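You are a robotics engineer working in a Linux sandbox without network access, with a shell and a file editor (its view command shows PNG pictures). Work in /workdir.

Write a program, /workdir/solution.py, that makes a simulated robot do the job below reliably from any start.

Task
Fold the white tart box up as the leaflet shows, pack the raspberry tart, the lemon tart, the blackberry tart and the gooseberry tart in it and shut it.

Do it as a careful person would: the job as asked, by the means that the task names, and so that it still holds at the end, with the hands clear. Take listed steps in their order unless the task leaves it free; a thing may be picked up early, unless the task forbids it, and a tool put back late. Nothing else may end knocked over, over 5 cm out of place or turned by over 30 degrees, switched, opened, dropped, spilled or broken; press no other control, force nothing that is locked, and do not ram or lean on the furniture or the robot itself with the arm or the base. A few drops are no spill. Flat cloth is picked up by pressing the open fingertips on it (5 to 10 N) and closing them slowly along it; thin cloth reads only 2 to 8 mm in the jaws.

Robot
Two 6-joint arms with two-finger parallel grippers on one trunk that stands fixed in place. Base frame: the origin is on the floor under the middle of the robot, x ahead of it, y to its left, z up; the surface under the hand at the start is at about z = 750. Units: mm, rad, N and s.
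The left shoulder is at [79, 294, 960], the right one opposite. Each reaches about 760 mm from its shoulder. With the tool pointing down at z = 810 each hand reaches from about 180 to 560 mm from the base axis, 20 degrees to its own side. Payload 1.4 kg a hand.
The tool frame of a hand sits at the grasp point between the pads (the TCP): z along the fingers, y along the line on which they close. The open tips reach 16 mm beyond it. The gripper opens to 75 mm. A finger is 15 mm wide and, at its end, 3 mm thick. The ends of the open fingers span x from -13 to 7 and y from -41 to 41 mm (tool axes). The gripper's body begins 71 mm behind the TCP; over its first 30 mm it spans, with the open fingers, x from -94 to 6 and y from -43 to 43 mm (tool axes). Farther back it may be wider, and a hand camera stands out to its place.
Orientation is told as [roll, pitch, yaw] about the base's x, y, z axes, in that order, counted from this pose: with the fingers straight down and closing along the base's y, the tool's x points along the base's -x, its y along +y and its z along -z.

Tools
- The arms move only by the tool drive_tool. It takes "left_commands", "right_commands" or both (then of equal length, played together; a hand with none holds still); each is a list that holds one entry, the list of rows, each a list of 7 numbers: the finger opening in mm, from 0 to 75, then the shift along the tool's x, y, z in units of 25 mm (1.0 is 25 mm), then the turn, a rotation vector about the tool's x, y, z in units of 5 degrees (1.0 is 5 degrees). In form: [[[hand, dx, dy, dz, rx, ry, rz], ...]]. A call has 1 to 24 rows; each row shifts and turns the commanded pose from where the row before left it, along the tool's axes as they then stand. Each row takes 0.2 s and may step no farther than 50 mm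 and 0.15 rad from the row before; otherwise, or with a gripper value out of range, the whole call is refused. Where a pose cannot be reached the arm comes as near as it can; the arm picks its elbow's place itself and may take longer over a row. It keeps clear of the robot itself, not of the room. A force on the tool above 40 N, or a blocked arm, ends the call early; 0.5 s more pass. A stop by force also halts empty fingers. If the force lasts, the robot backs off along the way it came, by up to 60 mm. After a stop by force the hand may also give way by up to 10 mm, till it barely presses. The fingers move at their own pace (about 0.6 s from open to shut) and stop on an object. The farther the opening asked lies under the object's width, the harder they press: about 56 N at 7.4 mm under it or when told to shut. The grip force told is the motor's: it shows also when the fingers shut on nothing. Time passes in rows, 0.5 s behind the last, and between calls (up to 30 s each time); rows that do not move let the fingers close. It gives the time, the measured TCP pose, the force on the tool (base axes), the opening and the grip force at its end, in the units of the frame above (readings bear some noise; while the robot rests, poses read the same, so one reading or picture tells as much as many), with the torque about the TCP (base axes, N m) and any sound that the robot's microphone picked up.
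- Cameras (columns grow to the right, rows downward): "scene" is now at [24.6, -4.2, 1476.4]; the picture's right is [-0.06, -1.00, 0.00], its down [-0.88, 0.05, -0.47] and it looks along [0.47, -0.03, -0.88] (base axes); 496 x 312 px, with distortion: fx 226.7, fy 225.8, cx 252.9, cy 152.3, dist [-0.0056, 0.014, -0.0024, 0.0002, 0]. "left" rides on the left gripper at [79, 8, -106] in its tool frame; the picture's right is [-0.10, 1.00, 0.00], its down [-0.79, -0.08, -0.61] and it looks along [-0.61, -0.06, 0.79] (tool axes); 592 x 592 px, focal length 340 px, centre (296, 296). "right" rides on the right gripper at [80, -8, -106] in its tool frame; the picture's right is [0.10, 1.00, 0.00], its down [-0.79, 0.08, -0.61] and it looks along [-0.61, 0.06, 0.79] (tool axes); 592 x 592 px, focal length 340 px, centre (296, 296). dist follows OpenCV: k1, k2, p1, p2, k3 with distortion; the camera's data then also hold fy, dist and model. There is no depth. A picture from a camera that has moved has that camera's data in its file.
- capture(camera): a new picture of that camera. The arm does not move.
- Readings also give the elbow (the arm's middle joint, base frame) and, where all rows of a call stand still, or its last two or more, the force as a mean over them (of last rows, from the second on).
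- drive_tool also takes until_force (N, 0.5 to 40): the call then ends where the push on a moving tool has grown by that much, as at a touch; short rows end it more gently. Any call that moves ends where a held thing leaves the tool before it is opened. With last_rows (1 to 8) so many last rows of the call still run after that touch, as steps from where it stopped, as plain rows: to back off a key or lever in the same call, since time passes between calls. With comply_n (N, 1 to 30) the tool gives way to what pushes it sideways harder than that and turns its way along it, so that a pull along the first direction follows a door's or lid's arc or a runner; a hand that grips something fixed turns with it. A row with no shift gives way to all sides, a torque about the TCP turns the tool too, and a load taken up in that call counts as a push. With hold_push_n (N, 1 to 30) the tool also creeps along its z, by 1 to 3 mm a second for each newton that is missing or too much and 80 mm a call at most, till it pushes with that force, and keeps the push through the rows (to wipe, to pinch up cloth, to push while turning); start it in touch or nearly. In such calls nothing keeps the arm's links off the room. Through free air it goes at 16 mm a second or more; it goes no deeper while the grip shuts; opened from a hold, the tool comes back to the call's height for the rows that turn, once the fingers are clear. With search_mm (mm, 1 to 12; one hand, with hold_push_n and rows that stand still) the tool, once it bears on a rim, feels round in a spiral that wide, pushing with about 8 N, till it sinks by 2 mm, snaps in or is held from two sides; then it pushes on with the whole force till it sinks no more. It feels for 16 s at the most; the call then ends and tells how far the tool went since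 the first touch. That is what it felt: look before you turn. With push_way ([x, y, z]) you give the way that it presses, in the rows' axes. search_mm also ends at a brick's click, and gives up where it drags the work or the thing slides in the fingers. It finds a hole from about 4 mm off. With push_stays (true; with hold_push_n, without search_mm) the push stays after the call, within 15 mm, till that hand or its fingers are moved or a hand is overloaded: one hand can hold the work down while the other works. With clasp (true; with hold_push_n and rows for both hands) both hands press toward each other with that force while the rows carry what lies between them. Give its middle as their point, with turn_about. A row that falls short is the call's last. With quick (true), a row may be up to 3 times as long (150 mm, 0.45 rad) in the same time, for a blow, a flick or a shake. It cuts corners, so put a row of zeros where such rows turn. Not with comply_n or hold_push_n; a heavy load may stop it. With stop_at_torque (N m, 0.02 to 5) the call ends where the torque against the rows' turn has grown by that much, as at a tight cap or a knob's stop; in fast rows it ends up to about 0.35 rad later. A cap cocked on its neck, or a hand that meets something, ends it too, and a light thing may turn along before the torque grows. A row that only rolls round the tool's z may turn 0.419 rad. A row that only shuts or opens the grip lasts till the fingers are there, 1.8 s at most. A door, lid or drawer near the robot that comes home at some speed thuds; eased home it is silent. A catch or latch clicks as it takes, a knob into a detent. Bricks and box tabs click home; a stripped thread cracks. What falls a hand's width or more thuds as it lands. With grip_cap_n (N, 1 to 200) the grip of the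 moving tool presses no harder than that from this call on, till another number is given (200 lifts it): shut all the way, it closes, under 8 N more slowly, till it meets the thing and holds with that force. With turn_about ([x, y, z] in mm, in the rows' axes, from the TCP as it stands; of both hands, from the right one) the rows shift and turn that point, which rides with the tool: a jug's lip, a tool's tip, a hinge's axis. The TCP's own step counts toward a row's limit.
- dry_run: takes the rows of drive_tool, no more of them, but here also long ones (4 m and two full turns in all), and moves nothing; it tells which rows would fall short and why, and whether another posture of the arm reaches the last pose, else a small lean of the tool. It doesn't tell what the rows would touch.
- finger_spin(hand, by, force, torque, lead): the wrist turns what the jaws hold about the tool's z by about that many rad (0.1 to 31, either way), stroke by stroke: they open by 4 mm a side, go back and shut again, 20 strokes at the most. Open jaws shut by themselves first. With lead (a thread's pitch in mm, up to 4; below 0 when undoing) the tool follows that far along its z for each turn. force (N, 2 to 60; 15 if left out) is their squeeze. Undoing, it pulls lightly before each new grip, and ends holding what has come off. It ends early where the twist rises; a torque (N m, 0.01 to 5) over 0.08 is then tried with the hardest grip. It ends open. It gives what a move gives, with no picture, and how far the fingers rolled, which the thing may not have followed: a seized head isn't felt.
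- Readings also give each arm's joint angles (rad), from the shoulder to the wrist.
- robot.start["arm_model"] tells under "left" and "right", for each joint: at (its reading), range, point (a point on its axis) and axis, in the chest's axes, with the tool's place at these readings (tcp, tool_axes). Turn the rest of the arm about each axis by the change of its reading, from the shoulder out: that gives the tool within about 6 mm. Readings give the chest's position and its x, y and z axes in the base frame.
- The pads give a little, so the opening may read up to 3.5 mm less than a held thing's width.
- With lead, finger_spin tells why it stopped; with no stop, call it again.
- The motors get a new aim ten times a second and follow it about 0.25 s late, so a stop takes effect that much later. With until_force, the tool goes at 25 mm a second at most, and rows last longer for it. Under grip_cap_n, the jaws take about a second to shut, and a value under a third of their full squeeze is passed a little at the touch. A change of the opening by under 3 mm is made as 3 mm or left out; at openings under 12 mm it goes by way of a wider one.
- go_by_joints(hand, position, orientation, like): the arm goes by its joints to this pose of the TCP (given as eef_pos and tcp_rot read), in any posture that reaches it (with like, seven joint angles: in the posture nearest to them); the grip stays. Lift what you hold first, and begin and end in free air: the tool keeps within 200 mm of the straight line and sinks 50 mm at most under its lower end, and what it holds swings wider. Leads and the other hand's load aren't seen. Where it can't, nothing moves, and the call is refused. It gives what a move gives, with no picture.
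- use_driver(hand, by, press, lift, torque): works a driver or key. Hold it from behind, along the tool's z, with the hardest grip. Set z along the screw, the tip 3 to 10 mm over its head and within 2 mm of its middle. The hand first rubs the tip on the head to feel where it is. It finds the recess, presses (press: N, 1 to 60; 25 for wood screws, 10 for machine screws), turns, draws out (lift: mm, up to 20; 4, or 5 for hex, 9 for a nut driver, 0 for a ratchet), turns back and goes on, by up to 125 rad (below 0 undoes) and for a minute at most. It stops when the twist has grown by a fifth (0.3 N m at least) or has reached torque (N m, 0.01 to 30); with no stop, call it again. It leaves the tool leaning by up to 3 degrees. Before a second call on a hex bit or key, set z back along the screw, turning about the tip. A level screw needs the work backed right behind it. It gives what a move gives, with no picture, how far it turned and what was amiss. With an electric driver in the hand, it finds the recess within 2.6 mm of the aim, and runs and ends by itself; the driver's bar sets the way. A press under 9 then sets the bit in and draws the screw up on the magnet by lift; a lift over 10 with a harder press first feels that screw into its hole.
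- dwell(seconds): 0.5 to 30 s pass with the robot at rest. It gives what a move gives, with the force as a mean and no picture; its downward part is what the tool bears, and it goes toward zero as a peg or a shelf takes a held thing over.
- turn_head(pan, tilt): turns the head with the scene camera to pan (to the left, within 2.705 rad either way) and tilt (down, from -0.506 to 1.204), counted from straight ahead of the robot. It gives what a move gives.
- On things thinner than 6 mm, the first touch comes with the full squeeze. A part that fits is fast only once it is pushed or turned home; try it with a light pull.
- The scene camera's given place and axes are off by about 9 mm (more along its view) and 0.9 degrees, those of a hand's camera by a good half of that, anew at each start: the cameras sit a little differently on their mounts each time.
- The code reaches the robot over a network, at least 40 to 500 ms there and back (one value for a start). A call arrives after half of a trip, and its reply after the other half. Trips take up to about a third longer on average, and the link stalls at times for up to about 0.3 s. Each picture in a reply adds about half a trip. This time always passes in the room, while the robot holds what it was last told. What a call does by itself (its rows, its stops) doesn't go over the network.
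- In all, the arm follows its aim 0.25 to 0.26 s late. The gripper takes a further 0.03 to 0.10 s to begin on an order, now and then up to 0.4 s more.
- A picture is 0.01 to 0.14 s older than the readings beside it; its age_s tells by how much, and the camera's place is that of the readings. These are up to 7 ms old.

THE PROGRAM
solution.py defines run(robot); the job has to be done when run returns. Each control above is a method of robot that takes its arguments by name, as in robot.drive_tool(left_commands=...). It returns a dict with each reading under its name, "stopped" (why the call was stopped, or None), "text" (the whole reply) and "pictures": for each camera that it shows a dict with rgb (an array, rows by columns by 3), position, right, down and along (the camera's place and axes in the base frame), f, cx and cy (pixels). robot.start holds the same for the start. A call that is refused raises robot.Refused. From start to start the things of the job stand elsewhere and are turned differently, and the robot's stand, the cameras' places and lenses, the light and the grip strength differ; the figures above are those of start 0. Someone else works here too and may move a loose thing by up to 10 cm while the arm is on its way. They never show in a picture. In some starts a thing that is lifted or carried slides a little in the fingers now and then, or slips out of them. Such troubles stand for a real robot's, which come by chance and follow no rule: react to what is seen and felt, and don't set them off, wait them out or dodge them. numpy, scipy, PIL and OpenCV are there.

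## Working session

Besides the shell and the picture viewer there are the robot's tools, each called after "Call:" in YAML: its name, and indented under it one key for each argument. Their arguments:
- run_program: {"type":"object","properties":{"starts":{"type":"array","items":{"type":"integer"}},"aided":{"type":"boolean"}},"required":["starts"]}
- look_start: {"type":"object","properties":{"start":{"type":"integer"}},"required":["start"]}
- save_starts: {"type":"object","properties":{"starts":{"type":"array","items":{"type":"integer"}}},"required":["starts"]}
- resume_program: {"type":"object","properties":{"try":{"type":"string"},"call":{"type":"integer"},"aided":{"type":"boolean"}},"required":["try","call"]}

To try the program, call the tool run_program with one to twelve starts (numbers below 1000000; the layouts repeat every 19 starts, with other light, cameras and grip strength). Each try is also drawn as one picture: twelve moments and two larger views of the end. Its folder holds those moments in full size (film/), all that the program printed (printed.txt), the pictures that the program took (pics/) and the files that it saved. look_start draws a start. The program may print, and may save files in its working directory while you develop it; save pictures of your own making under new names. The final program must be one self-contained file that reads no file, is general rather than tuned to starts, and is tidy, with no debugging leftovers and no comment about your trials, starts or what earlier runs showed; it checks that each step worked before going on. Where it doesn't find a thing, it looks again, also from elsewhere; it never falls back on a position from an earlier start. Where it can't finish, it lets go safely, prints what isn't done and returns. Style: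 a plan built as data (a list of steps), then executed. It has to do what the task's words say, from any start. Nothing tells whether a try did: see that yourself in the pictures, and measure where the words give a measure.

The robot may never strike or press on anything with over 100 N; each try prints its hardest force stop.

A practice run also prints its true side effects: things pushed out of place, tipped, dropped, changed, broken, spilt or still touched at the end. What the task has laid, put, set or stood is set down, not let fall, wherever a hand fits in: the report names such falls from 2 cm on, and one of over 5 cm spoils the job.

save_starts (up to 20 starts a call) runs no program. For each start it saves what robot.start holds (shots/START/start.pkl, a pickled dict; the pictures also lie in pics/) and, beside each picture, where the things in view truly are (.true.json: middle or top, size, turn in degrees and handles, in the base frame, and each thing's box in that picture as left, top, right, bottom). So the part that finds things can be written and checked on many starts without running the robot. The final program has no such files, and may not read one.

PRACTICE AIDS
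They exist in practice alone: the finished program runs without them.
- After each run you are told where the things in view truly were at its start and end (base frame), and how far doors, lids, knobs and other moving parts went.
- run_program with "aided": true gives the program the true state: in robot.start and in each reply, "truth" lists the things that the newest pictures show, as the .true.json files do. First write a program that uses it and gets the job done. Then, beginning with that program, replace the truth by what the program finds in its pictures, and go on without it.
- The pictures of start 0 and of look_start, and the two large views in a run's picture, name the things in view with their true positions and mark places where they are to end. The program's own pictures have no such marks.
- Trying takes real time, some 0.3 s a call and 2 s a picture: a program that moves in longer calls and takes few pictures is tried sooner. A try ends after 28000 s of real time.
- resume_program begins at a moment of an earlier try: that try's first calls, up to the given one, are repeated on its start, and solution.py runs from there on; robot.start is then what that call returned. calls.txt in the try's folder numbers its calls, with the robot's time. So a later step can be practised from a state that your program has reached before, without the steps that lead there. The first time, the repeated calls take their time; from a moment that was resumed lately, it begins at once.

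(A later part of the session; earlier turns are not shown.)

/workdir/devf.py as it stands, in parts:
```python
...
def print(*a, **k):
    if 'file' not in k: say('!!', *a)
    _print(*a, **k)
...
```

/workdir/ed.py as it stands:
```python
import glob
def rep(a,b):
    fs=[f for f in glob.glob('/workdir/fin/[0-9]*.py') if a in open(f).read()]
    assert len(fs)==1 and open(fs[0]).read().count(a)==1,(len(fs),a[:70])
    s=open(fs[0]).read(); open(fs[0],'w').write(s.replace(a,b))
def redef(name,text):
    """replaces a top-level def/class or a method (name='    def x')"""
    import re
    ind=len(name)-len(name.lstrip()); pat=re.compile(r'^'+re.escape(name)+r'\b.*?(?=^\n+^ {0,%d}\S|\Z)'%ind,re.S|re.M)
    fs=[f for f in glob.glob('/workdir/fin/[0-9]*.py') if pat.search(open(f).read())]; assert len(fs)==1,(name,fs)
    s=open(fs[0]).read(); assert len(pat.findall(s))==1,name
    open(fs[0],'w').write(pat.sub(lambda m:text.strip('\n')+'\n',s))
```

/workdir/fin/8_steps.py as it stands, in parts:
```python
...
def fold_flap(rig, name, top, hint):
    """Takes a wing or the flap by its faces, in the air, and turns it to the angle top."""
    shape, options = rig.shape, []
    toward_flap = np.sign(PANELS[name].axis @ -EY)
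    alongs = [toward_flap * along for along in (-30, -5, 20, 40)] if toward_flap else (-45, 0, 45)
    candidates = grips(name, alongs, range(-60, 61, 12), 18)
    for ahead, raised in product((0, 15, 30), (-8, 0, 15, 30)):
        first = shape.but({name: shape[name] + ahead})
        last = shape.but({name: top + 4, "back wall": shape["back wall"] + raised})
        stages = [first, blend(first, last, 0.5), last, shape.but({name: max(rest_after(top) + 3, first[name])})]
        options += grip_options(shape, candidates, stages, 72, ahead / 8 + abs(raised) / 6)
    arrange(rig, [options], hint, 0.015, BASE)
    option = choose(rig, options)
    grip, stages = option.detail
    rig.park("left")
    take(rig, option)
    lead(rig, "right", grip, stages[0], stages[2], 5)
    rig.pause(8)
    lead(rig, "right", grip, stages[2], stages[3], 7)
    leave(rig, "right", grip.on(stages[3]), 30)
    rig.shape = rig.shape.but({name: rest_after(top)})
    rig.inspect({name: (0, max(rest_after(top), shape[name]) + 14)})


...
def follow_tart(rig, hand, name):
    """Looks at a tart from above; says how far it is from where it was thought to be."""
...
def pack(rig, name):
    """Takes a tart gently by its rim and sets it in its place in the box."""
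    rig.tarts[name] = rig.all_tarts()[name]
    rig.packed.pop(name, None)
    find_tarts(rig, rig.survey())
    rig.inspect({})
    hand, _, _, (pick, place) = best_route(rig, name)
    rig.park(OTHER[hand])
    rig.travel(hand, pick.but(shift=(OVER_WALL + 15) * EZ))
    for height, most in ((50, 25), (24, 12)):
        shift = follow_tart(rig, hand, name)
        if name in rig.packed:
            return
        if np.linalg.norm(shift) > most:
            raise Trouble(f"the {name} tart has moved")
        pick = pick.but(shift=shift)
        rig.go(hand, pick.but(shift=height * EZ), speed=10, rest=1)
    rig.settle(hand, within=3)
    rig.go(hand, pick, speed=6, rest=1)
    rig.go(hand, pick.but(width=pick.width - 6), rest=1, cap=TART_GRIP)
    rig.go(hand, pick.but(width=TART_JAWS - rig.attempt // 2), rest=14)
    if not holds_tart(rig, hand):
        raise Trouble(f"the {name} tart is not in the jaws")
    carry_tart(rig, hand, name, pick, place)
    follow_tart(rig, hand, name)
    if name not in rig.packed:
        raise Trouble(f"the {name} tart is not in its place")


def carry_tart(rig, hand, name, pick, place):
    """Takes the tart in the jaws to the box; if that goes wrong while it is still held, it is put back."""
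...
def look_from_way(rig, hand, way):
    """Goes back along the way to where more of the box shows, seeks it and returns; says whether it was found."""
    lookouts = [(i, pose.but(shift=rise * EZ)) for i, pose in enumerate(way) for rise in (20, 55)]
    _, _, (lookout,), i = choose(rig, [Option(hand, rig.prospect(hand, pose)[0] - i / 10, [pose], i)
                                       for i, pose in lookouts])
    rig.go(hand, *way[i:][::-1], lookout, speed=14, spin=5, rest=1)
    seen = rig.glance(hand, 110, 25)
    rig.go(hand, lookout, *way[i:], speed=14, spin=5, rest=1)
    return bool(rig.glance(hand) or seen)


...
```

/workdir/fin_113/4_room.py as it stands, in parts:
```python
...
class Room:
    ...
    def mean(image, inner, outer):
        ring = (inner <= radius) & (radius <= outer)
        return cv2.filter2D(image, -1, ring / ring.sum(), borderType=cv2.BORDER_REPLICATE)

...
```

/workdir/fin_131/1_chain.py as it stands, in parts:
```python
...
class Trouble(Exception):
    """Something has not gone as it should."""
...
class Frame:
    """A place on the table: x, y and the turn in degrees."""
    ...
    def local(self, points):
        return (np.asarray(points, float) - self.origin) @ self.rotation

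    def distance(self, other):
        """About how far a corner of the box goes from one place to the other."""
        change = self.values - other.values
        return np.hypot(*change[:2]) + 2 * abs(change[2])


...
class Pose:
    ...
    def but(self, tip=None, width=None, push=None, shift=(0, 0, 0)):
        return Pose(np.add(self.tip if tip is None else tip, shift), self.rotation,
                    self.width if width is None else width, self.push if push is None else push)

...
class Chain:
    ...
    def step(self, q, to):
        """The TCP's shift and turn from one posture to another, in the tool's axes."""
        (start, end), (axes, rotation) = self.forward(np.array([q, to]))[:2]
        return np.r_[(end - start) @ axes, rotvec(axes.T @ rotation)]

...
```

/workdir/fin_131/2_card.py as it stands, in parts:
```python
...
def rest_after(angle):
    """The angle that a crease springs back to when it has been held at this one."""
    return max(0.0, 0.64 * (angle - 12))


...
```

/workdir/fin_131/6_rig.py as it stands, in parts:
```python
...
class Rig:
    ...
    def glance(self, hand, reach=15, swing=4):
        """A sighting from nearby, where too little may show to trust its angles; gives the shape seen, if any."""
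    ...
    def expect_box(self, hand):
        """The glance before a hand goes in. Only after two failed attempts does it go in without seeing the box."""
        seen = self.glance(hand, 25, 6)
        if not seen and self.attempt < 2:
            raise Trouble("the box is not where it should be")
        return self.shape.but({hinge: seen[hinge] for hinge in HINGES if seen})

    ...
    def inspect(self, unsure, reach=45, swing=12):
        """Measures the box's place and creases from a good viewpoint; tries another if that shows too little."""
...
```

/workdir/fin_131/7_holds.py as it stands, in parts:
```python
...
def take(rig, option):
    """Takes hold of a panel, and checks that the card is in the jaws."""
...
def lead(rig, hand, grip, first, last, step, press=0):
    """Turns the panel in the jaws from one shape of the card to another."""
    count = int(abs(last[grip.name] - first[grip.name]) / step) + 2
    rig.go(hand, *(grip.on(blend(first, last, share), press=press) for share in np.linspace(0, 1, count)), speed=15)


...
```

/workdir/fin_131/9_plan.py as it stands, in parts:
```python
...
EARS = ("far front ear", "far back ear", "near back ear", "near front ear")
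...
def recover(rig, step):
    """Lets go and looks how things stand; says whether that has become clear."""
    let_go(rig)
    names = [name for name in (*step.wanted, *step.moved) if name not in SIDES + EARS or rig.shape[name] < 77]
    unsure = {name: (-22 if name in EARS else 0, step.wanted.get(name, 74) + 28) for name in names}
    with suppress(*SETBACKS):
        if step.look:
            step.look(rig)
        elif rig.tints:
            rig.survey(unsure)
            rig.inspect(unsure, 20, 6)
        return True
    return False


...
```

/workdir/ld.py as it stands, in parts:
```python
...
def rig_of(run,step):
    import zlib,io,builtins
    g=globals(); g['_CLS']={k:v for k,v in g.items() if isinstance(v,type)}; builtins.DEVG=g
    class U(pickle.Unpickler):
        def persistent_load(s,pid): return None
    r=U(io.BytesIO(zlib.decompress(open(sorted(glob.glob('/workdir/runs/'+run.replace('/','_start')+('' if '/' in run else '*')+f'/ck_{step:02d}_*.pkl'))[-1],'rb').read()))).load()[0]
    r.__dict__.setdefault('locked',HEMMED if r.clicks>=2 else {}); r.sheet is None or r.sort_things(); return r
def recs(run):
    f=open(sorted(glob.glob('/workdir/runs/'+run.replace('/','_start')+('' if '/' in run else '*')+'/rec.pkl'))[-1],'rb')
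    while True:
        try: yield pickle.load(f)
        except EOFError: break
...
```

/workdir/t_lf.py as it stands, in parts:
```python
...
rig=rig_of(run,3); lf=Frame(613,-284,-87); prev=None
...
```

```bash
cd /workdir && cat fin/7_holds.py fin/4_room.py
```

```text
# ---------------------------------------------------------------- holding and placing the box

GRIP_DEPTH = 27
ON_TABLE = np.array([(x, y, 0) for x, y in oblong(-90, 90, -120, 120)])
BASE = np.array([(x, y, 0) for x, y in oblong(-75, 75, -90, 70)])


class Grip:
    """A hold on a panel's faces: where along its crease, how far from it, the fingers' lean and which way round."""

    def __init__(self, name, along, depth, lean, flip):
        panel = PANELS[name]
        self.name, self.along, self.depth, self.lean, self.flip = name, along, depth, lean, flip
        self.tip = panel.hinge + panel.axis * along + panel.out * depth
        ahead, across = -panel.out * cos(lean) - panel.axis * sin(lean), EZ * flip
        self.rotation = np.c_[np.cross(across, ahead), across, ahead]

    def on(self, shape, width=0, press=0):
        return Pose(shape.point(self.name, self.tip), shape.places[self.name][0] @ self.rotation, width, -press * EZ)

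    def around(self, shape, held, width):
        """Open jaws that stand as for the shape held, but with the panel as it is between them."""
        panel = PANELS[self.name]
        middle = self.tip + panel.out * (panel.length - self.depth) / 2
        return self.on(held, width).but(shift=shape.point(self.name, middle) - held.point(self.name, middle))


def grips(name, alongs, leans, depth=GRIP_DEPTH):
    return [Grip(name, along, depth, lean, flip) for along, lean, flip in product(alongs, leans, (1, -1))]


def blend(first, last, share):
    return Shape({name: first[name] + (last[name] - first[name]) * share for name in PANELS})


def lid_laid_flat(shape):
    return shape.but(dict.fromkeys(HINGES, 0))


def grip_options(shape, candidates, stages, width, cost=0.0):
    """Ways to take a panel and lead it through the stages; each has the poses to come, to hold and to leave."""
    name = candidates[0].name
    paths = []
    for grip in candidates:
        around, held = grip.around(shape, stages[0], width), [grip.on(stage) for stage in stages]
        paths.append([around.back(55), around, *held, held[-1].but(width=34).back(45)])
    balls = np.array([[pose.balls() for pose in path] for path in paths])
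    coming = np.minimum(shape.gap(balls[:, :2]).min(1), shape.gap((balls[:, 0] + 2 * balls[:, 1]) / 3))
    holding = np.min([stage.gap(balls[:, 2 + i], family(name)) for i, stage in enumerate(stages)], 0)
    costs = cost + np.maximum(0, 10 - coming) + 2 * np.maximum(0, 3 - holding)
    return [Option("right", tight + abs(grip.lean) % 90 / 25 + abs(grip.along) / 40, path, (grip, stages))
            for grip, path, tight, fits in zip(candidates, paths, costs, (coming > 2) & (holding > -3)) if fits]


def choose(rig, options, places=None):
    if not options:
        raise Trouble("there is no room for the hand")
    return options[rig.worth(places or [rig.box], options).min(0).argmax()]


def take(rig, option):
    """Takes hold of a panel, and checks that the card is in the jaws."""
    hand, grip, (hover, around, held), planned = option.hand, option.detail[0], option.poses[:3], rig.shape
    rig.travel(hand, hover)
    seen = rig.expect_box(hand)
    rig.arms[hand].offset = rig.arms[hand].offset - rig.box.rotation @ (grip.on(seen).tip - grip.on(planned).tip)
    rig.go(hand, hover, around, speed=10)
    rig.go(hand, around.but(width=20), around.but(width=20), around.toward(held, 0.3).but(width=14),
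           around.toward(held, 0.6).but(width=0), held, speed=8, rest=4, cap=200)
    for squeeze in (45, 34):
        if rig.reply[hand + "_gripper_force"] < 30:
            rig.go(hand, held, rest=3, cap=squeeze)
    if not 1.0 < rig.width(hand) < 6.0:
        raise Trouble(f"the {grip.name} is not in the jaws")
    rig.arms[hand].holding = True


def leave(rig, hand, pose, width=40):
    rig.go(hand, pose, speed=15)
    rig.arms[hand].holding = False
    wide = pose.but(width=width)
    rig.go(hand, pose.but(width=14), wide, wide, wide.back(55), speed=15)


def lead(rig, hand, grip, first, last, step, press=0):
    """Turns the panel in the jaws from one shape of the card to another."""
    count = int(abs(last[grip.name] - first[grip.name]) / step) + 2
    rig.go(hand, *(grip.on(blend(first, last, share), press=press) for share in np.linspace(0, 1, count)), speed=15)


def between(first, last, share):
    return Frame(*(first.values + (last.values - first.values) * share))


def carry(rig, hand, place):
    """Slides the box to a place by the wall that is in the jaws."""
    if place.distance(rig.box) > 1:
        held = rig.goal(hand).but(push=np.zeros(3))
        path = [held.seen_from(rig.box, between(rig.box, place, share)) for share in np.linspace(0.2, 1, 5)]
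        rig.go(hand, *path, speed=12, spin=3, rest=1)
        rig.box = place


def free_space(rig, places, ground):
    """How clear of other things the card lies at each place, and how far these points of it are on the table."""
    points = np.r_[rig.shape.edges()[0][::4], lid_laid_flat(rig.shape).edges()[0][2::4]]
    balls = np.array([np.c_[place.world(points), np.zeros(len(points))] for place in places])
    depth = rig.room.depth[rig.room.cells(np.array([place.world(ground) for place in places]))].min(1)
    return np.min([rig.room.gap(balls) - 8, body_gap(balls), depth], 0)


def best_place(rig, demands, hint, pull=0.02, ground=ON_TABLE):
    """A place for the box at which each list of options has a good one: where it is, or else near the hint."""
    if not all(demands):
        raise Trouble("there is no room for the hand")
    hint = Frame(*hint)
    places = [Frame(*(hint.values + change))
              for change in product(spread_of(120, 15), spread_of(175, 25), spread_of(40, 8))]
    space = free_space(rig, places, ground)
    losses = pull * np.array([place.distance(hint) for place in places]) + np.interp(space, (-100, 0, 12), (336, 12, 0))

    def worth(place):
        worths = [rig.worth([place], options).max() for options in demands]
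        return min(worths) + 0.1 * (np.mean(worths) - min(worths))

    def scraping(place):
        on_the_way = free_space(rig, [between(rig.box, place, share) for share in np.linspace(0, 1, 9)], ground)
        return 3 * max(0, min(on_the_way[0], on_the_way[-1], 6) - on_the_way.min())

    bound = min(AT_EASE - min(option.cost for option in options) for options in demands)
    off_table = max(0, -rig.room.depth[rig.room.cells(rig.box.world(ground))].min())
    best, top = rig.box, worth(rig.box) - pull * rig.box.distance(hint) - 3 * off_table + 5
    for i in np.argsort(losses)[:1500]:
        if bound - losses[i] <= top:
            break
        if (score := worth(places[i]) - losses[i]) > top and (score := score - scraping(places[i])) > top:
            best, top = places[i], score
    return best


def side_options(rig, sides, leans=range(-40, 41, 20)):
    """Ways to take the box by a side wall that stands."""
    depth, options = GRIP_DEPTH + 8 * bool(rig.packed), []
    for side in sides:
        if rig.shape[side] > 30:
            options += grip_options(rig.shape, grips(side, (-45, -20, 0, 20, 45), leans, depth),
                                    [rig.shape.but({side: 90})], 56, abs(rig.shape[side] - 90) / 10)
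    return options


def let_side_go(rig, hand, grip):
    """Opens the jaws on a side wall while they follow it to where it springs."""
    if rig.shape[grip.name] > 70:
        rig.shape = rig.shape.but({grip.name: 88})
        return leave(rig, hand, grip.on(rig.shape))
    rig.arms[hand].holding = False
    held, around = rig.goal(hand), grip.around(rig.shape, rig.shape.but({grip.name: 90}), 50)
    opening = [held.toward(around, share).but(width=width) for share, width in ((0.3, 0), (0.6, 6), (0.9, 10), (1, 14))]
    rig.go(hand, *opening, around, around, around.back(45), speed=15)


def bring(rig, place):
    """Moves the box to a place, with a new hold on the way if need be."""
    for _ in range(3):
        if place.distance(rig.box) < 20:
            return
        options = side_options(rig, SIDES)
        options += [option._replace(hand="left", cost=option.cost + 6) for option in options]
        for share in (1, 0.65, 0.35):
            goal = between(rig.box, place, share)
            option = choose(rig, options, [rig.box, goal])
            if rig.comfort([rig.box, goal], [option]).min() > 4:
                break
        rig.park(OTHER[option.hand])
        take(rig, option)
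        carry(rig, option.hand, goal)
        let_side_go(rig, option.hand, option.detail[0])
        rig.inspect({})


def arrange(rig, demands, hint, pull=0.02, ground=ON_TABLE):
    bring(rig, best_place(rig, demands, hint, pull, ground))


def take_side_to(rig, options, hint, pull=0.02):
    """Takes a side wall and slides the box by it to where the option goes well; gives that option."""
    place = best_place(rig, [options], hint, pull)
    there = rig.worth([place], options)[0]
    here = rig.worth([rig.box], [option._replace(poses=option.poses[:3]) for option in options])[0]
    if np.minimum(here, there).max() < min(there.max() - 4, 8):
        bring(rig, place)
        here = rig.worth([rig.box], [option._replace(poses=option.poses[:3]) for option in options])[0]
    option = options[np.minimum(here, there).argmax()]
    rig.park(OTHER[option.hand])
    take(rig, option)
    carry(rig, option.hand, place)
    return option


def beside(rig, options, busy, part=slice(None), place=None):
    """The options, burdened by how near they come to the other arm while that goes through the option busy."""
    theirs = rig.arm_balls(busy, place).reshape(-1, 4)
    gaps = [gap_between(rig.arm_balls(option, place)[part], theirs).min() for option in options]
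    return [option._replace(cost=option.cost + max(0, 45 - gap)) for option, gap in zip(options, gaps)]


def pin(rig, option, force):
    """Holds the card down with the finger tips."""
    hover, spot = option.poses
    if np.linalg.norm(rig.goal(option.hand).tip - spot.tip) > 12 or not rig.goal(option.hand).push.any():
        unpin(rig, option.hand)
        rig.travel(option.hand, hover)
        rig.go(option.hand, spot.but(shift=15 * EZ), speed=15)
        rig.go(option.hand, spot, spot.but(push=-force * EZ), speed=6, rest=1)


def unpin(rig, hand, lift=45):
    if rig.goal(hand).push.any():
        pose = rig.goal(hand).but(push=np.zeros(3))
        rig.go(hand, pose, pose.but(shift=lift * EZ), speed=12)
# ---------------------------------------------------------------- the table and the things on it

TART_RADIUS, RIM, SHEET = 26.5, 21.5, 85.0  # A tart's radius and top, and half of the baking sheet's side.


def plan_grid(centre, reach, step, height):
    """A square of level points; the first index goes along x."""
    span = spread_of(reach, step)
    x, y = np.meshgrid(centre[0] + span, centre[1] + span, indexing="ij")
    return np.dstack([x, y, np.full(x.shape, float(height))])


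def opened(mask, size):
    return binary_opening(mask, np.ones((size, size), bool))


def large(mask, cells):
    """Those patches of a mask that have at least so many cells."""
    patches = label(mask)[0]
    return mask & (np.bincount(patches.ravel())[patches] >= cells)


def best_run(votes, inside):
    """The ends of that stretch round an index whose votes sum highest."""
    total = np.r_[0, np.cumsum(votes)]
    return total[:inside].argmin(), inside + total[inside:].argmax()


def peak(scores):
    return np.unravel_index(scores.argmax(), scores.shape)


def lay_out(view, points):
    """A picture's logarithm at level points, and its edges as complex numbers that turn twice as fast as they do."""
    columns, rows = np.moveaxis(view.project(points).astype(np.float32), -1, 0)
    image = cv2.GaussianBlur(np.log(cv2.remap(view.rgb, columns, rows, cv2.INTER_LINEAR) + np.float32(25)), (0, 0), 0.7)
    slopes = np.gradient(image, axis=0) + 1j * np.gradient(image, axis=1)
    return image, (slopes ** 2).sum(2) / ((np.abs(slopes) ** 2).sum(2) + 0.004) * view.shows(points)


def match(edges, pattern):
    """How well the edges round each point follow a pattern, up to 1."""
    pattern = pattern / abs(pattern).sum()
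    return cv2.filter2D(edges.real, -1, pattern.real) + cv2.filter2D(edges.imag, -1, pattern.imag)


class Room:
    """A map of the table top and of what stands on it besides the box."""

    STEP = 5.0
    GROUND = plan_grid((400, -100), 750, STEP, TABLE)

    def __init__(self, view, box, shape):
        pixels, seen = view.project(self.GROUND), view.shows(self.GROUND, border=8)
        card = self.card = view.at(binary_dilation(view.silhouette(box, shape), np.ones((7, 7), bool)), pixels)
        green, blue = np.moveaxis(view.at(view.tint, pixels) - view.wood, -1, 0)
        contrast = view.white - view.wood
        plain = (np.abs(green - blue * contrast[0] / contrast[1]) < 0.1) & (blue > -0.45) & ~view.at(view.dark, pixels)
        glaring = view.at(view.rgb[..., 0], pixels) > 248
        pale = cv2.medianBlur(blue, 5) / max(contrast[1], 0.15)
        wood = opened(seen & plain & (pale < 0.42), 4)
        sheen = opened(seen & (plain & (pale < 0.68) | glaring & (pale > 0) & (pale < 0.8)), 4)
        votes = np.select([~seen | card, wood, plain], [0.05, 1.0, -0.25], -1.0)
        row, column = self.cells(box.origin)
        right, left = best_run(np.where(sheen & (votes < 0), 0.3, votes)[row - 20:row + 60].sum(0), column)
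        front = best_run(votes[:, right:left].sum(1), row)[0]
        table = np.zeros(wood.shape, bool)
        table[front:, right:left] = True
        self.depth = (distance_transform_edt(table) - distance_transform_edt(~table)) * self.STEP
        self.things, pallid = (opened(seen & ~part & ~card & (self.depth > 15), 6) for part in (sheen, wood))
        self.bare, self.obstacles = table & ~pallid & (self.GROUND[..., 0] < 800), []

    def find_sheet(self, view, last):
        """The place of the square baking sheet near its last one, by the edges of its rim."""
        points, offsets = plan_grid(last.origin, 250, 2.0, TABLE + 8), plan_grid((0, 0), 124, 2.0, 0) @ [1, 1j, 0]
        edges = lay_out(view, points)[1] * (~self.card & (self.depth > 8))[self.cells(points)]
        near, best, top = np.linalg.norm(points - last.origin, axis=-1) < 130, last, 0.33
        for yaw in range(0, 90, 2):
            turned = offsets * np.exp(-1j * np.radians(yaw))
            x, y = abs(turned.real), abs(turned.imag)
            rim = np.clip(1 - abs(np.maximum(x, y) - SHEET + 2) / 4, 0, 1) * np.sign(x - y)
            scores = match(edges, rim * np.exp(2j * np.radians(yaw))) * near
            if scores.max() > top:
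                best, top = Frame(*points[peak(scores)][:2], yaw), scores.max()
        return best

    def sort_things(self, sheet, tarts):
        """Takes the baking sheet, the tarts and what lies about them as low, and all else as tall."""
        low = np.abs(sheet.local(self.GROUND)[..., :2]).max(-1) < SHEET + 3
        for tart in tarts:
            low |= np.linalg.norm(self.GROUND[..., :2] - tart[:2], axis=-1) < TART_RADIUS + 3
        low |= self.things & (distance_transform_edt(~low) * self.STEP < 60)
        self.bare &= ~low
        self.obstacles = [(distance_transform_edt(~part) * self.STEP, TABLE + height)
                          for part, height in ((low, 25), (large(self.things & ~low, 600), 280)) if part.any()]

    def cells(self, points):
        cells = (points[..., :2] - self.GROUND[0, 0, :2]) / self.STEP + 0.5
        return tuple(np.moveaxis(np.clip(cells, 0, len(self.GROUND) - 1).astype(int), -1, 0))

    def is_wood(self, points):
        return self.bare[self.cells(points)]

    def gap(self, balls):
        """How far balls are from the things on the table."""
        gaps, cells = np.full(balls.shape[:-1], 200.0), self.cells(balls)
        for chart, top in self.obstacles:
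            gaps = np.minimum(gaps, np.hypot(chart[cells], np.maximum(balls[..., 2] - top, 0)) - balls[..., 3])
        return gaps.min(-1)


# Each filling's green and blue against red, counted from the white card's, and its darkness; how far they may vary.
FILLINGS = {"raspberry": ((-0.9, -1.0, 0), (0.17, 0.15, 0.15)),
            "lemon": ((-0.16, -0.8, -0.05), (0.055, 0.3, 0.15)),
            "blackberry": ((-0.47, -0.28, 0.45), (0.14, 0.14, 0.2)),
            "gooseberry": ((0.06, -0.85, 0.05), (0.055, 0.25, 0.2))}
Disc = namedtuple("Disc", "roundness middle tint")


def find_discs(view, centre, reach, height, least):
    """Things of a tart's size at this height that are at least so round, by the edges of their filling and rim."""
    points, offsets = plan_grid(centre, reach + 40, 1.0, height), plan_grid((0, 0), 28, 1.0, 0) @ [1, 1j, 0]
    (image, edges), seen = lay_out(view, points), view.shows(points)
    rings = np.interp(abs(offsets), (18.5, 20.7, 22.5, 24, 26, 28), (0, 1, 0, 0, 0.7, 0))
    roundness = match(edges, rings * np.exp(2j * np.angle(offsets)))
    roundness *= seen & (np.linalg.norm(points[..., :2] - centre[:2], axis=-1) < reach)
    light, discs = image.max(2), []
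    while len(discs) < 20 and roundness.max() > least:
        middle = points[peak(roundness)]
        radius = np.linalg.norm(points - middle, axis=-1)
        filling, ground = seen & (radius < 16), (29 < radius) & (radius < 38)
        tint = np.maximum(view.at(view.tint, view.project(points[filling])) - view.white, -1.1).mean(0)
        darkness = np.clip(1.2 * (np.median(light[ground]) - light[filling].mean()), -0.1, 0.6)
        discs.append(Disc(roundness.max(), middle, np.r_[tint, darkness]))
        roundness[radius < 45] = 0
    return discs


def likeness(disc, name):
    """How much a spot looks like this tart, whose colour may be faded by glare; above zero it may be it."""
    tint, spread = np.array(FILLINGS[name])
    shares = np.linspace(0.3, 1, 8)
    faded = tint * np.c_[shares, shares, np.sqrt(shares)]
    misses = np.linalg.norm((disc.tint - faded) / spread, axis=1) + 1.5 * (1 - shares)
    return min(disc.roundness, 0.42) - 0.1 - 0.06 * misses.min()


def name_tarts(discs, last):
    """Shares the tarts' names out among the spots by their colour and by where they were last; gives their middles."""
    worths = np.zeros((len(FILLINGS), len(discs) + len(FILLINGS)))
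    for (i, name), (k, disc) in product(enumerate(FILLINGS), enumerate(discs)):
        moved = np.linalg.norm((disc.middle - last[name])[:2])
        worths[i, k] = likeness(disc, name) - np.interp(moved, (65, 130, 220), (0, 0.13, 0.35))
    return {name: discs[k].middle for name, k in zip(FILLINGS, linear_sum_assignment(-worths)[1]) if k < len(discs)}
```

```bash
cd /workdir && cat > e132.py <<'EOF'
from ed import *
rep('''        seen = self.glance(hand, 25, 6)
        if not seen and self.attempt < 2:
            raise Trouble("the box is not where it should be")
''','''        box, seen = self.box, self.glance(hand, 25, 6)
        if self.attempt < 2 and (not seen or self.box.distance(box) > 24):
            self.box = box
            raise Trouble("the box is not where it should be")
''')
rep('''    rig.inspect({name: (0, max(rest_after(top), shape[name]) + 14)})
''','''    unsure = {"lid": (shape["lid"] - 4, shape["lid"] + 36)} if name == "flap" else {}
    rig.inspect(unsure | {name: (0, max(rest_after(top), shape[name]) + 14)})
''')
rep('''    seen = rig.glance(hand, 110, 25)
''','''    seen = rig.glance(hand, 25, 6)
''')
rep('''    carry_tart(rig, hand, name, pick, place)
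    follow_tart(rig, hand, name)
    if name not in rig.packed:
''','''    source = rig.tarts[name]
    carry_tart(rig, hand, name, pick, place)
    try:
        follow_tart(rig, hand, name)
    except Trouble:
        rig.tarts[name] = (source + rig.tarts[name]) / 2
        raise
    if name not in rig.packed:
''')
rep('''        take(rig, option)
        lead(rig, "right", grip, stages[0], stages[3], 5.5)
''','''        take(rig, option)
        rig.shape = rig.shape.but({ear: 45})
        lead(rig, "right", grip, stages[0], stages[3], 5.5)
''')
rep('''    unsure = {name: (-22 if name in EARS else 0, step.wanted.get(name, 74) + 28) for name in names}
''','''    unsure = {name: (-22, min(rig.shape[name] + 45, 88)) if name in EARS else (0, step.wanted.get(name, 74) + 28)
              for name in names}
''')
EOF
python3 e132.py; cat t_lf.py; python3 t_lf.py && ls -la v/a.png
```

```text
exec(open('ld.py').read())
run='131/113'
T=[]
for step in (3,4,5,11,13):
    rig=rig_of(run,step); r=rig.room
    im=np.zeros(r.things.shape+(3,),np.uint8); im[r.bare]=(90,140,190); im[r.things]=(60,60,60); im[r.obstacles[-1][0]==0]=(0,0,200); im[r.card]=(255,255,255)
    im=cv2.resize(im,None,fx=3,fy=3,interpolation=cv2.INTER_NEAREST)
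    def px(p): return tuple((((np.array(p)[:2]-r.GROUND[0,0,:2])/5+.5)*3)[::-1].astype(int).tolist())
    for c,y,col in (((613,-284),-87,(0,255,0)),((651,-295),-97,(255,255,0))):
        f=Frame(*c,y); P=[px(f.world([a*210,b*96,0])) for a,b in ((-1,-1),(1,-1),(1,1),(-1,1))]
        cv2.polylines(im,[np.array(P)],True,col,1)
    T.append(np.ascontiguousarray(im[250:700,200:700][::-1,::-1]))
mont(T,3)
rig=rig_of(run,3); lf=Frame(613,-284,-87); prev=None
for o in recs(run):
    if 'r' in o and 168<=o['n']<=483:
        if o['n']==257: lf=Frame(641,-291,-95)
        a=rig.arms['right']; b=a.balls(a.joints(o['r']),o['r']['right_width']); l=lf.local(b[:,:3])
        half=96*(1-np.clip(l[:,2],0,265)/265); g=(np.hypot(np.maximum(np.abs(l[:,0])-210,0),np.maximum(np.abs(l[:,1])-half,0))-b[:,3]).min()
        if g<25: print(o['n'],o['control'],round(g),np.round(o['r']['right_eef_pos']))
234 drive_tool 0 [ 363. -152.  772.]
235 dwell -1 [ 363. -152.  771.]
-rw-r--r-- 1 agent agent 50616 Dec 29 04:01 v/a.png
```

```bash
cd /workdir && sed -n 200,348p fin/3_vision.py
```

```text
                    np.cross(pull, points - position), -pull]
        return ((self.view.project(points, self.pose) - found) * across).sum(1), jac

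    def refine(self, *reaches):
        """Draws the outline onto the edges within ever smaller reaches (mm)."""
        for reach in reaches:
            outline = Outline(self.view, self.pose, self.box, self.shape, self.skip)
            if len(outline.points) < 10:
                self.share = self.length = 0.0
                break
            pixels = max(2.5, round(reach * np.median(outline.scale)))
            found, weight = outline.nearest_steps(self.view, pixels)
            motions, change = self.motions(outline), np.zeros(len(self.loose))
            tolerance = max(pixels / 4, 0.8, outline.scale.mean() * 0.7)
            for _ in range(3):
                miss, jac = self.misses(outline, found, motions, change)
                trust = weight * outline.weight / (4 + 4 * (miss / tolerance) ** 2)
                self.covariance = np.linalg.inv(np.diag(self.prior) + jac.T @ (jac * trust[:, None]))
                step = -self.covariance @ (self.prior * self.departure(change) + jac.T @ (trust * miss))
                self.box, change = Frame(*(self.box.values + step[:3])), change + step[3:-6]
                self.pose = self.pose[0] + step[-3:], turn(step[-6:-3]) @ self.pose[1]
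            hits = (np.abs(miss) < 1.0 + outline.scale) & (weight > 0)
            self.length, self.share = 4.0 * hits.sum(), hits.sum() / max((hits | outline.sure).sum(), 20)
            self.owners, self.scores = outline.owners, np.where(hits, 4.0, -6.0 * outline.sure)
            self.shape = self.shape.but({name: self.shape[name] + more for name, more in zip(self.loose, change)})
        return self

    def foresee(self):
        """How unsure the place (mm) and creases (degrees) would stay after this picture, and the outline's length."""
        outline = Outline(self.view, self.pose, self.box, self.shape)
        jac = self.misses(outline, outline.pixels, self.motions(outline), np.zeros(len(self.loose)))[1]
        weight = outline.weight * (outline.weight > 0.3)
        information = np.diag(self.prior) + jac.T @ (jac * weight[:, None]) / 16
        return np.sqrt(np.diag(np.linalg.inv(information))[:-6]), 4 * weight.sum()

    def covering(self, shape):
        """How many more pixels of card than of wood this shape covers."""
        return self.view.votes[self.view.bright_part(self.box, shape, self.pose)].sum()

    def likely(self, shape, name, angles):
        """The three of these angles of a crease at which the card covers more card and less wood than nearby."""
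        totals = np.array([self.covering(shape.but({name: angle})) for angle in angles])
        peaks = np.flatnonzero((totals >= np.r_[totals[1:], -np.inf]) & (totals > np.r_[-np.inf, totals[:-1]]))
        return angles[peaks[np.argsort(-totals[peaks])[:3]]]


def spread_of(reach, step):
    return np.arange(-round(reach / step), round(reach / step) + 1) * step


def align(view, box, shape, reach, swing, skip=()):
    """Fits the card in one picture when it may have slid by reach (mm) and turned by swing (degrees)."""
    slack, outline = [reach, reach, swing], Outline(view, view.pose, box, shape, skip)
    if len(outline.points) < 10:
        return Fit(view, box, shape, slack, skip=skip)
    scale = np.percentile(outline.scale, 75)
    step = max(min(reach / 8, 14), 2 / scale)
    some = slice(None, None, len(outline.points) // 100 + 1)
    outward = np.c_[outline.across, np.zeros(len(outline.across))] @ view.pose[1].T @ box.rotation
    outward *= (0.8 * step * scale / outline.scale)[:, None]
    pairs = np.array([outline.points - outward, outline.points + outward])[:, some]
    pivot = np.average(outline.points, 0, outline.scale ** 2) * [1, 1, 0]
    smooth = cv2.GaussianBlur(np.clip(view.tone, 0.2, 0.7), (0, 0), 0.4 * step * scale)
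    smooth[view.hidden] = smooth[[0, -1]] = smooth[:, [0, -1]] = np.nan
    shifts = np.array([(x, y, 0) for x, y in product(spread_of(reach, step), repeat=2)])
    places, scores = [], []
    for yaw in box.values[2] + spread_of(swing, step / 2.8):
        origins = box.world(pivot) + shifts - about(EZ, yaw) @ pivot
        inner, outer = view.at(smooth, view.project((pairs @ about(EZ, yaw).T)[:, None] + origins[:, None]))
        scores.append(np.nan_to_num(inner - outer) @ outline.weight[some])
        places.append(np.c_[origins[:, :2], np.full(len(origins), yaw)])
    places, scores = np.concatenate(places), np.concatenate(scores)
    fits = [Fit(view, box, shape, slack, skip=skip).refine(8, 5, 3, 2, 2)]
    while len(fits) < 5 and not (len(fits) > 1 and reach < 50 and fits[-1].share > 0.85):
        best = places[scores.argmax()]
        scores[np.linalg.norm((places - best) * [1, 1, 2.8], axis=1) < 2.5 * step] = -np.inf
        fits.append(Fit(view, box, shape, slack, skip=skip))
        fits[-1].box = Frame(*best)
        fits[-1].refine(2 * step, 1.2 * step, 0.7 * step, 2, 2)
    return max(fits, key=Fit.support)


def locate(view, box, shape, reach, swing, unsure):
    """Fits the card in a picture; unsure gives the range of angles for creases that may be anywhere."""
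    mere_check = reach <= (15 if unsure else 25)
    if 4 < shape["back wall"] < 75:
        unsure = {"back wall": (shape["back wall"] - 15, shape["back wall"] + 12)} | unsure
    loose = {name: 2.5 for name, panel in PANELS.items() if panel.parent and (shape[name] or shape[panel.parent])}
    loose |= {"lid": 5.0} if "back wall" in unsure else {}
    loose |= dict.fromkeys(unsure, 8.0)
    skip = {kin for name in unsure for kin in family(name)}
    rough = max((align(view, box, shape, reach, swing, left_out) for left_out in [(), skip][:1 + bool(skip)]),
                key=Fit.support)

    def attempt(guess, start):
        fit = Fit(view, box, guess, [reach, reach, swing], loose)
        fit.box, fit.pose = start.box, start.pose
        return fit.refine(7, 5, 3, 2, 2)

    def merit(fit):
        return fit.support() - 3 * sum(min(abs(fit.shape[name] - shape[name]), 30) for name in unsure)

    best = attempt(shape, rough)
    for name, (low, high) in unsure.items():
        angles = [*rough.likely(best.shape, name, np.arange(low, high + 1, 4.0))]
        angles += range(int(low), int(high) + 1, 12) if "wing" in name else []
        guesses = [best.shape.but({name: angle}) for angle in angles if abs(angle - best.shape[name]) > 3]
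        fits, least = [attempt(guess, rough) for guess in guesses], best.evidence(family(name)) + 20
        best = max([best] + [fit for fit in fits if fit.evidence(family(name)) > least], key=merit)
        if best.share < 0.85 and len(family(name)) > 1:
            guesses = [best.shape.but({name: angle}) for angle in np.arange(low, high + 1, 6.0)]
            best = max([best] + [attempt(guess, align(view, box, guess, reach, swing)) for guess in guesses], key=merit)
    tones = view.tone[view.bright_part(best.box, best.shape, best.pose) & ~view.hidden & ~view.dark & ~view.vivid]
    in_place = best.box.distance(box) < 8
    least_share, least_length = (0.5, 60) if mere_check and in_place else (0.7, min(60 + 2 * reach, 160))
    least_card = (0.35 if in_place else 0.5) * len(tones)
    if best.share < least_share or best.length < least_length or (tones > 0.45).sum() < least_card:
        raise Trouble("the box is not where it should be")
    return best


def ambiguity(view, box, shape, unsure):
    """How easily the creases' angles may be taken for quite other ones in this view."""
    own, total = view.silhouette(box, shape), 0.0
    pixel = (np.linalg.norm(box.origin - view.pose[0]) / view.focal) ** 2
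    for name, (low, high) in unsure.items():
        others = [view.silhouette(box, shape.but({name: angle})) for angle in np.arange(low, high + 1, 12)
                  if abs(angle - shape[name]) > 15]
        areas = [((other != own) & view.backed & ~view.hidden).sum() * pixel for other in others]
        total += 1500 / (min(areas, default=np.inf) + 200)
    return total


def find_finger_tips(pictures):
    """The pixels of the two open finger tips, from pictures with changing backgrounds."""
    value = np.median([cv2.GaussianBlur(rgb.max(2).astype(np.float32), (0, 0), 0.6) for rgb in pictures], 0)
    tips = []
    for left in (140, 330):
        window = cv2.resize(value[210:330, left:left + 120], None, fx=4, fy=4, interpolation=cv2.INTER_LINEAR)
        level = (np.percentile(window, 4) + np.percentile(window, 70)) / 2
        _, labels = cv2.connectedComponents((window < level).astype(np.uint8))
        lowest = labels[-1][labels[-1] > 0]
        if not len(lowest):
            return None
        rows, columns = np.nonzero(labels == np.bincount(lowest).argmax())
        if rows.min() < 8:
            return None
        tips.append([left + (columns[rows <= rows.min() + 10].mean() - 1.5) / 4, 210 + (rows.min() - 2) / 4])
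    return np.array(tips)
```

View /workdir/v/a.png

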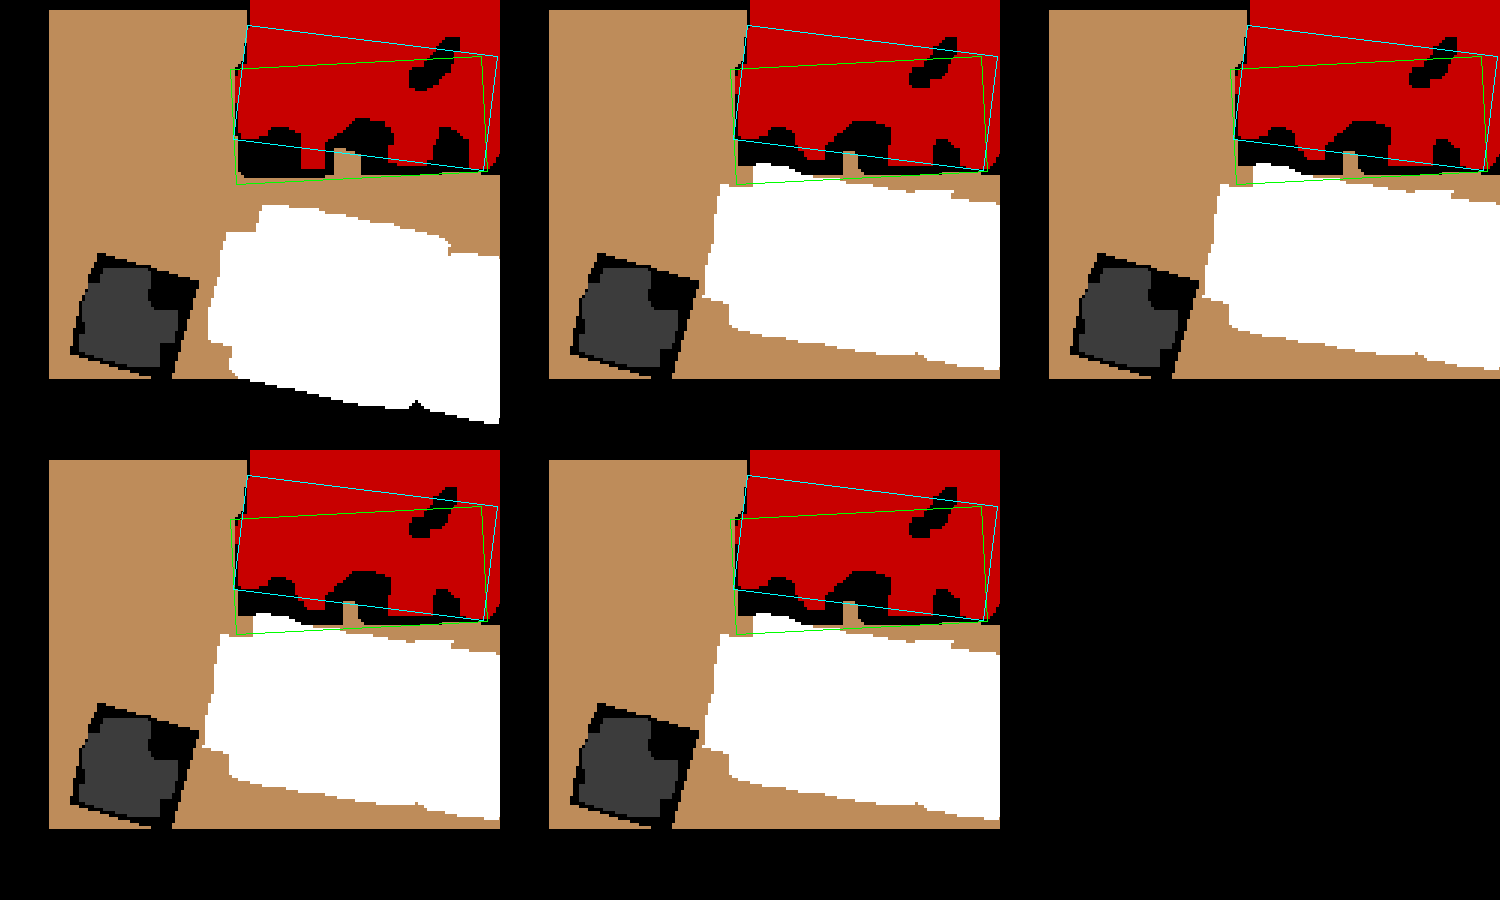

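```bash
cd /workdir && cat ld.py | head -60; ls runs | awk -F_ '{print $1}' | sort -n | uniq -c | tail -12; python3 - <<'EOF'
exec(open('/workdir/ld.py').read())
o=[o for o in recs('131/113')][:3]
for x in o: print(x.keys())
for x in recs('131/113'):
    if 'r' in x and x['r'].get('truth'):
        print([ (t['name'],t) for t in x['r']['truth'] if 'leaf' in t['name']]); break
EOF
```

```text
import glob,pickle,json,time,sys
for f in sorted(glob.glob('/workdir/fin/[0-9]*.py')): exec(compile(open(f).read(),f,'exec'))
np.set_printoptions(linewidth=200,suppress=True,precision=1)
def start_of(s): return pickle.load(open(f'/workdir/shots/{s}/start.pkl','rb'))
def truth_of(s): return {t['name']:t for cam in ('right','left','scene') for t in json.load(open(f'/workdir/shots/{s}/pics/000_{cam}.true.json'))['things']}
def mont(t,n,f='/workdir/v/a.png'):
    t=t+[t[0]*0]*(-len(t)%n); cv2.imwrite(f,np.vstack([np.hstack(t[i:i+n]) for i in range(0,len(t),n)]))
def rig_of(run,step):
    import zlib,io,builtins
    g=globals(); g['_CLS']={k:v for k,v in g.items() if isinstance(v,type)}; builtins.DEVG=g
    class U(pickle.Unpickler):
        def persistent_load(s,pid): return None
    r=U(io.BytesIO(zlib.decompress(open(sorted(glob.glob('/workdir/runs/'+run.replace('/','_start')+('' if '/' in run else '*')+f'/ck_{step:02d}_*.pkl'))[-1],'rb').read()))).load()[0]
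    r.__dict__.setdefault('locked',HEMMED if r.clicks>=2 else {}); r.sheet is None or r.sort_things(); return r
def recs(run):
    f=open(sorted(glob.glob('/workdir/runs/'+run.replace('/','_start')+('' if '/' in run else '*')+'/rec.pkl'))[-1],'rb')
    while True:
        try: yield pickle.load(f)
        except EOFError: break
def view_of(o):
    rgb=cv2.imdecode(o['png'],1); e,a=o['pose']
    v=View(dict(f=o['focal'],cx=o['centre'][0],cy=o['centre'][1],rgb=rgb,position=e,right=a[:,0],down=a[:,1],along=a[:,2]))
    un=lambda b:np.unpackbits(b)[:rgb.shape[0]*rgb.shape[1]].reshape(rgb.shape[:2])>0
    v.hidden=un(o['hidden']); v.backed=un(o['backed']); v.back=lambda f:None; v.grade(None,o['usual']); del v.back
    return v
      1 120
      1 121
      1 122
      1 123
      1 124
      1 125
      1 126
      1 127
     12 128
     12 129
     12 130
     12 131
dict_keys(['n', 'control', 'r'])
dict_keys(['n', 'control', 'r'])
dict_keys(['n', 'control', 'r'])
[('tart box leaflet', {'name': 'tart box leaflet', 'centre': [613.0, -284.0, 883.0], 'size': [420.0, 193.0, 265.0], 'yaw': -87.0, 'tilt': 0, 'foot_top_z': [750.0, 1015.0]})]
```

```bash
cd /workdir && cat > t_lf2.py <<'EOF'
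exec(open('ld.py').read())
import os
def hull(mask):
    out=np.zeros(mask.shape,np.uint8)
    pl,n=label(mask)
    for k in range(1,n+1):
        cv2.fillConvexPoly(out,cv2.convexHull(np.argwhere(pl==k)[:,::-1].astype(np.int32)),1)
    return out>0
T=[]
for d in sorted(glob.glob('runs/12[89]_*')+glob.glob('runs/13[01]_*')):
    run=d[5:].replace('_start','/')
    try: rig=rig_of(run,2)
    except Exception as e: print(run,'no ck'); continue
    r=rig.room; t=None
    for o in recs(run):
        if 'r' in o and o['r'].get('truth'):
            t=[t for t in o['r']['truth'] if 'leaf' in t['name']]
            if t: t=t[0]; break
    if not t: print(run,'no leaflet'); continue
    lf=Frame(*t['centre'][:2],t['yaw']); loc=lf.local(r.GROUND)
    foot=(abs(loc[...,0])<210)&(abs(loc[...,1])<96)
    tall=r.obstacles[-1][0]==0 if len(r.obstacles)>1 else np.zeros(foot.shape,bool)
    low=r.obstacles[0][0]==0
    pallid=~r.bare&~low&(r.depth>15)&~r.card&(r.GROUND[...,0]<800)
    V={'A':tall,'B':hull(tall)}
    V['C']=V['B']|pallid&(distance_transform_edt(~V['B'])*5<30)
    V['D']=V['B']|pallid&(distance_transform_edt(~V['B'])*5<60)
    V['E']=tall|pallid&(distance_transform_edt(~tall)*5<80)
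    # overestimate: cells nearer to the robot than the foot, in the foot's sector
    ang=np.arctan2(r.GROUND[...,1],r.GROUND[...,0]-25); rad=np.hypot(r.GROUND[...,1],r.GROUND[...,0]-25)
    df=distance_transform_edt(~foot)*5
    front=(r.GROUND[...,0]<r.GROUND[...,0][foot].mean()-40)
    s=''
    for k,m in V.items():
        under=(distance_transform_edt(~m)*5)[foot&(r.depth>20)&(abs(r.GROUND[...,1]+100)<450)].max(); over=df[m&front&(abs(r.GROUND[...,1]+100)<400)].max(initial=0)
        s+=f' {k} {under:3.0f}/{over:3.0f}'
    print(run,int(run.split('/')[1])%19,t['centre'][:2],s)
EOF
python3 t_lf2.py
```

```text
128/57 0 [747.0, -53.0]  A  35/250 B  14/251 C  14/251 D  14/251 E  35/250
128/58 no leaflet
128/60 3 [773.0, 10.0]  A  30/289 B  21/289 C  21/289 D  21/289 E  30/289
128/61 4 [709.0, -53.0]  A  14/ 15 B   0/ 50 C   0/ 50 D   0/ 50 E  14/ 15
128/62 5 [738.0, -261.0]  A  27/ 32 B  10/ 35 C  10/ 35 D  10/ 35 E  27/ 32
128/63 no leaflet
128/66 9 [808.0, -139.0]  A  35/ 25 B  35/ 45 C  35/ 45 D  35/ 45 E  35/ 25
128/68 11 [759.0, -232.0]  A  22/ 30 B  10/ 65 C  10/ 65 D  10/ 65 E  22/ 30
128/70 13 [750.0, 31.0]  A   0/343 B   0/350 C   0/353 D   0/370 E   0/370
128/71 14 [711.0, -149.0]  A  28/  5 B  28/ 95 C  28/ 95 D  28/ 95 E  28/  5
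128/73 16 [766.0, -132.0]  A  15/ 14 B  10/165 C  10/165 D  10/165 E  15/ 14
128/74 no leaflet
129/58 no leaflet
129/60 3 [773.0, 10.0]  A 220/ 15 B 172/ 15 C 143/ 25 D 114/ 25 E 142/ 25
129/62 5 [738.0, -261.0]  A  34/ 29 B  14/ 32 C  14/ 32 D  14/ 32 E  32/ 32
129/74 no leaflet
129/76 0 [747.0, -53.0]  A 109/ 18 B  96/232 C  67/240 D  39/249 E  35/244
129/78 2 [697.0, -106.0]  A  70/  5 B  60/ 10 C  32/ 10 D  20/ 95 E  27/ 90
129/83 7 [729.0, -168.0]  A  20/  0 B  20/ 30 C  15/ 30 D  15/ 30 E  15/  0
129/84 8 [756.0, -6.0]  A 119/  0 B 104/  5 C  75/ 11 D  46/ 11 E  40/ 11
129/86 no leaflet
129/88 12 [752.0, -142.0]  A  29/ 10 B  16/ 45 C  14/ 45 D  14/ 45 E  14/ 11
129/91 15 [809.0, -176.0]  A  36/ 40 B  35/120 C  29/120 D  29/120 E  29/ 45
129/94 18 [613.0, -284.0]  A  65/  0 B  56/  0 C  27/  5 D  14/  5 E  14/  5
130/100 5 [738.0, -261.0]  A  74/ 22 B  74/ 22 C  45/ 22 D  25/ 29 E  36/ 29
130/101 no leaflet
130/104 no leaflet
130/105 no leaflet
130/106 11 [781.0, -241.0]  A  60/ 30 B  42/ 60 C  14/ 60 D   0/ 60 E  28/ 40
130/108 13 [750.0, 31.0]  A  45/ 10 B  28/137 C   5/137 D   5/233 E   5/ 82
130/109 14 [711.0, -149.0]  A 129/127 B 121/141 C  92/154 D  63/173 E  50/184
130/111 16 [766.0, -132.0]  A  60/ 10 B  39/165 C  11/165 D   7/165 E   7/ 14
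130/112 no leaflet
130/95 0 [747.0, -53.0]  A  85/ 22 B  60/122 C  32/122 D  14/122 E  14/ 41
130/96 no leaflet
130/99 4 [709.0, -53.0]  A  66/  5 B  51/ 10 C  22/ 15 D   0/ 15 E  25/ 15
131/102 7 [729.0, -167.0]  A  70/  0 B  62/  5 C  34/  5 D  20/  5 E  20/  0
131/103 no leaflet
131/107 12 [752.0, -142.0]  A  42/  7 B  16/ 45 C  10/ 45 D  10/ 90 E  10/ 65
131/110 15 [809.0, -176.0]  A  96/ 45 B  82/120 C  53/122 D  28/122 E  30/118
131/111 16 [766.0, -132.0]  A  57/ 10 B  35/165 C   7/165 D   7/165 E   7/ 14
131/113 18 [613.0, -284.0]  A  76/  0 B  69/  0 C  40/  5 D  18/  5 E  18/  5
131/114 0 [747.0, -53.0]  A 100/ 16 B  83/122 C  54/122 D  32/122 E  35/ 21
131/115 no leaflet
131/119 5 [738.0, -261.0]  A  34/ 32 B  11/ 34 C  11/ 36 D  11/ 36 E  32/ 36
131/130 16 [766.0, -132.0]  A  60/ 10 B  42/165 C  14/165 D   7/165 E   7/ 34
131/97 2 [697.0, -106.0]  A 100/  0 B  83/  0 C  54/ 10 D  30/ 10 E  30/ 10
131/98 3 [773.0, 10.0]  A  95/ 10 B  75/ 15 C  46/ 20 D  18/ 20 E  16/ 20
```

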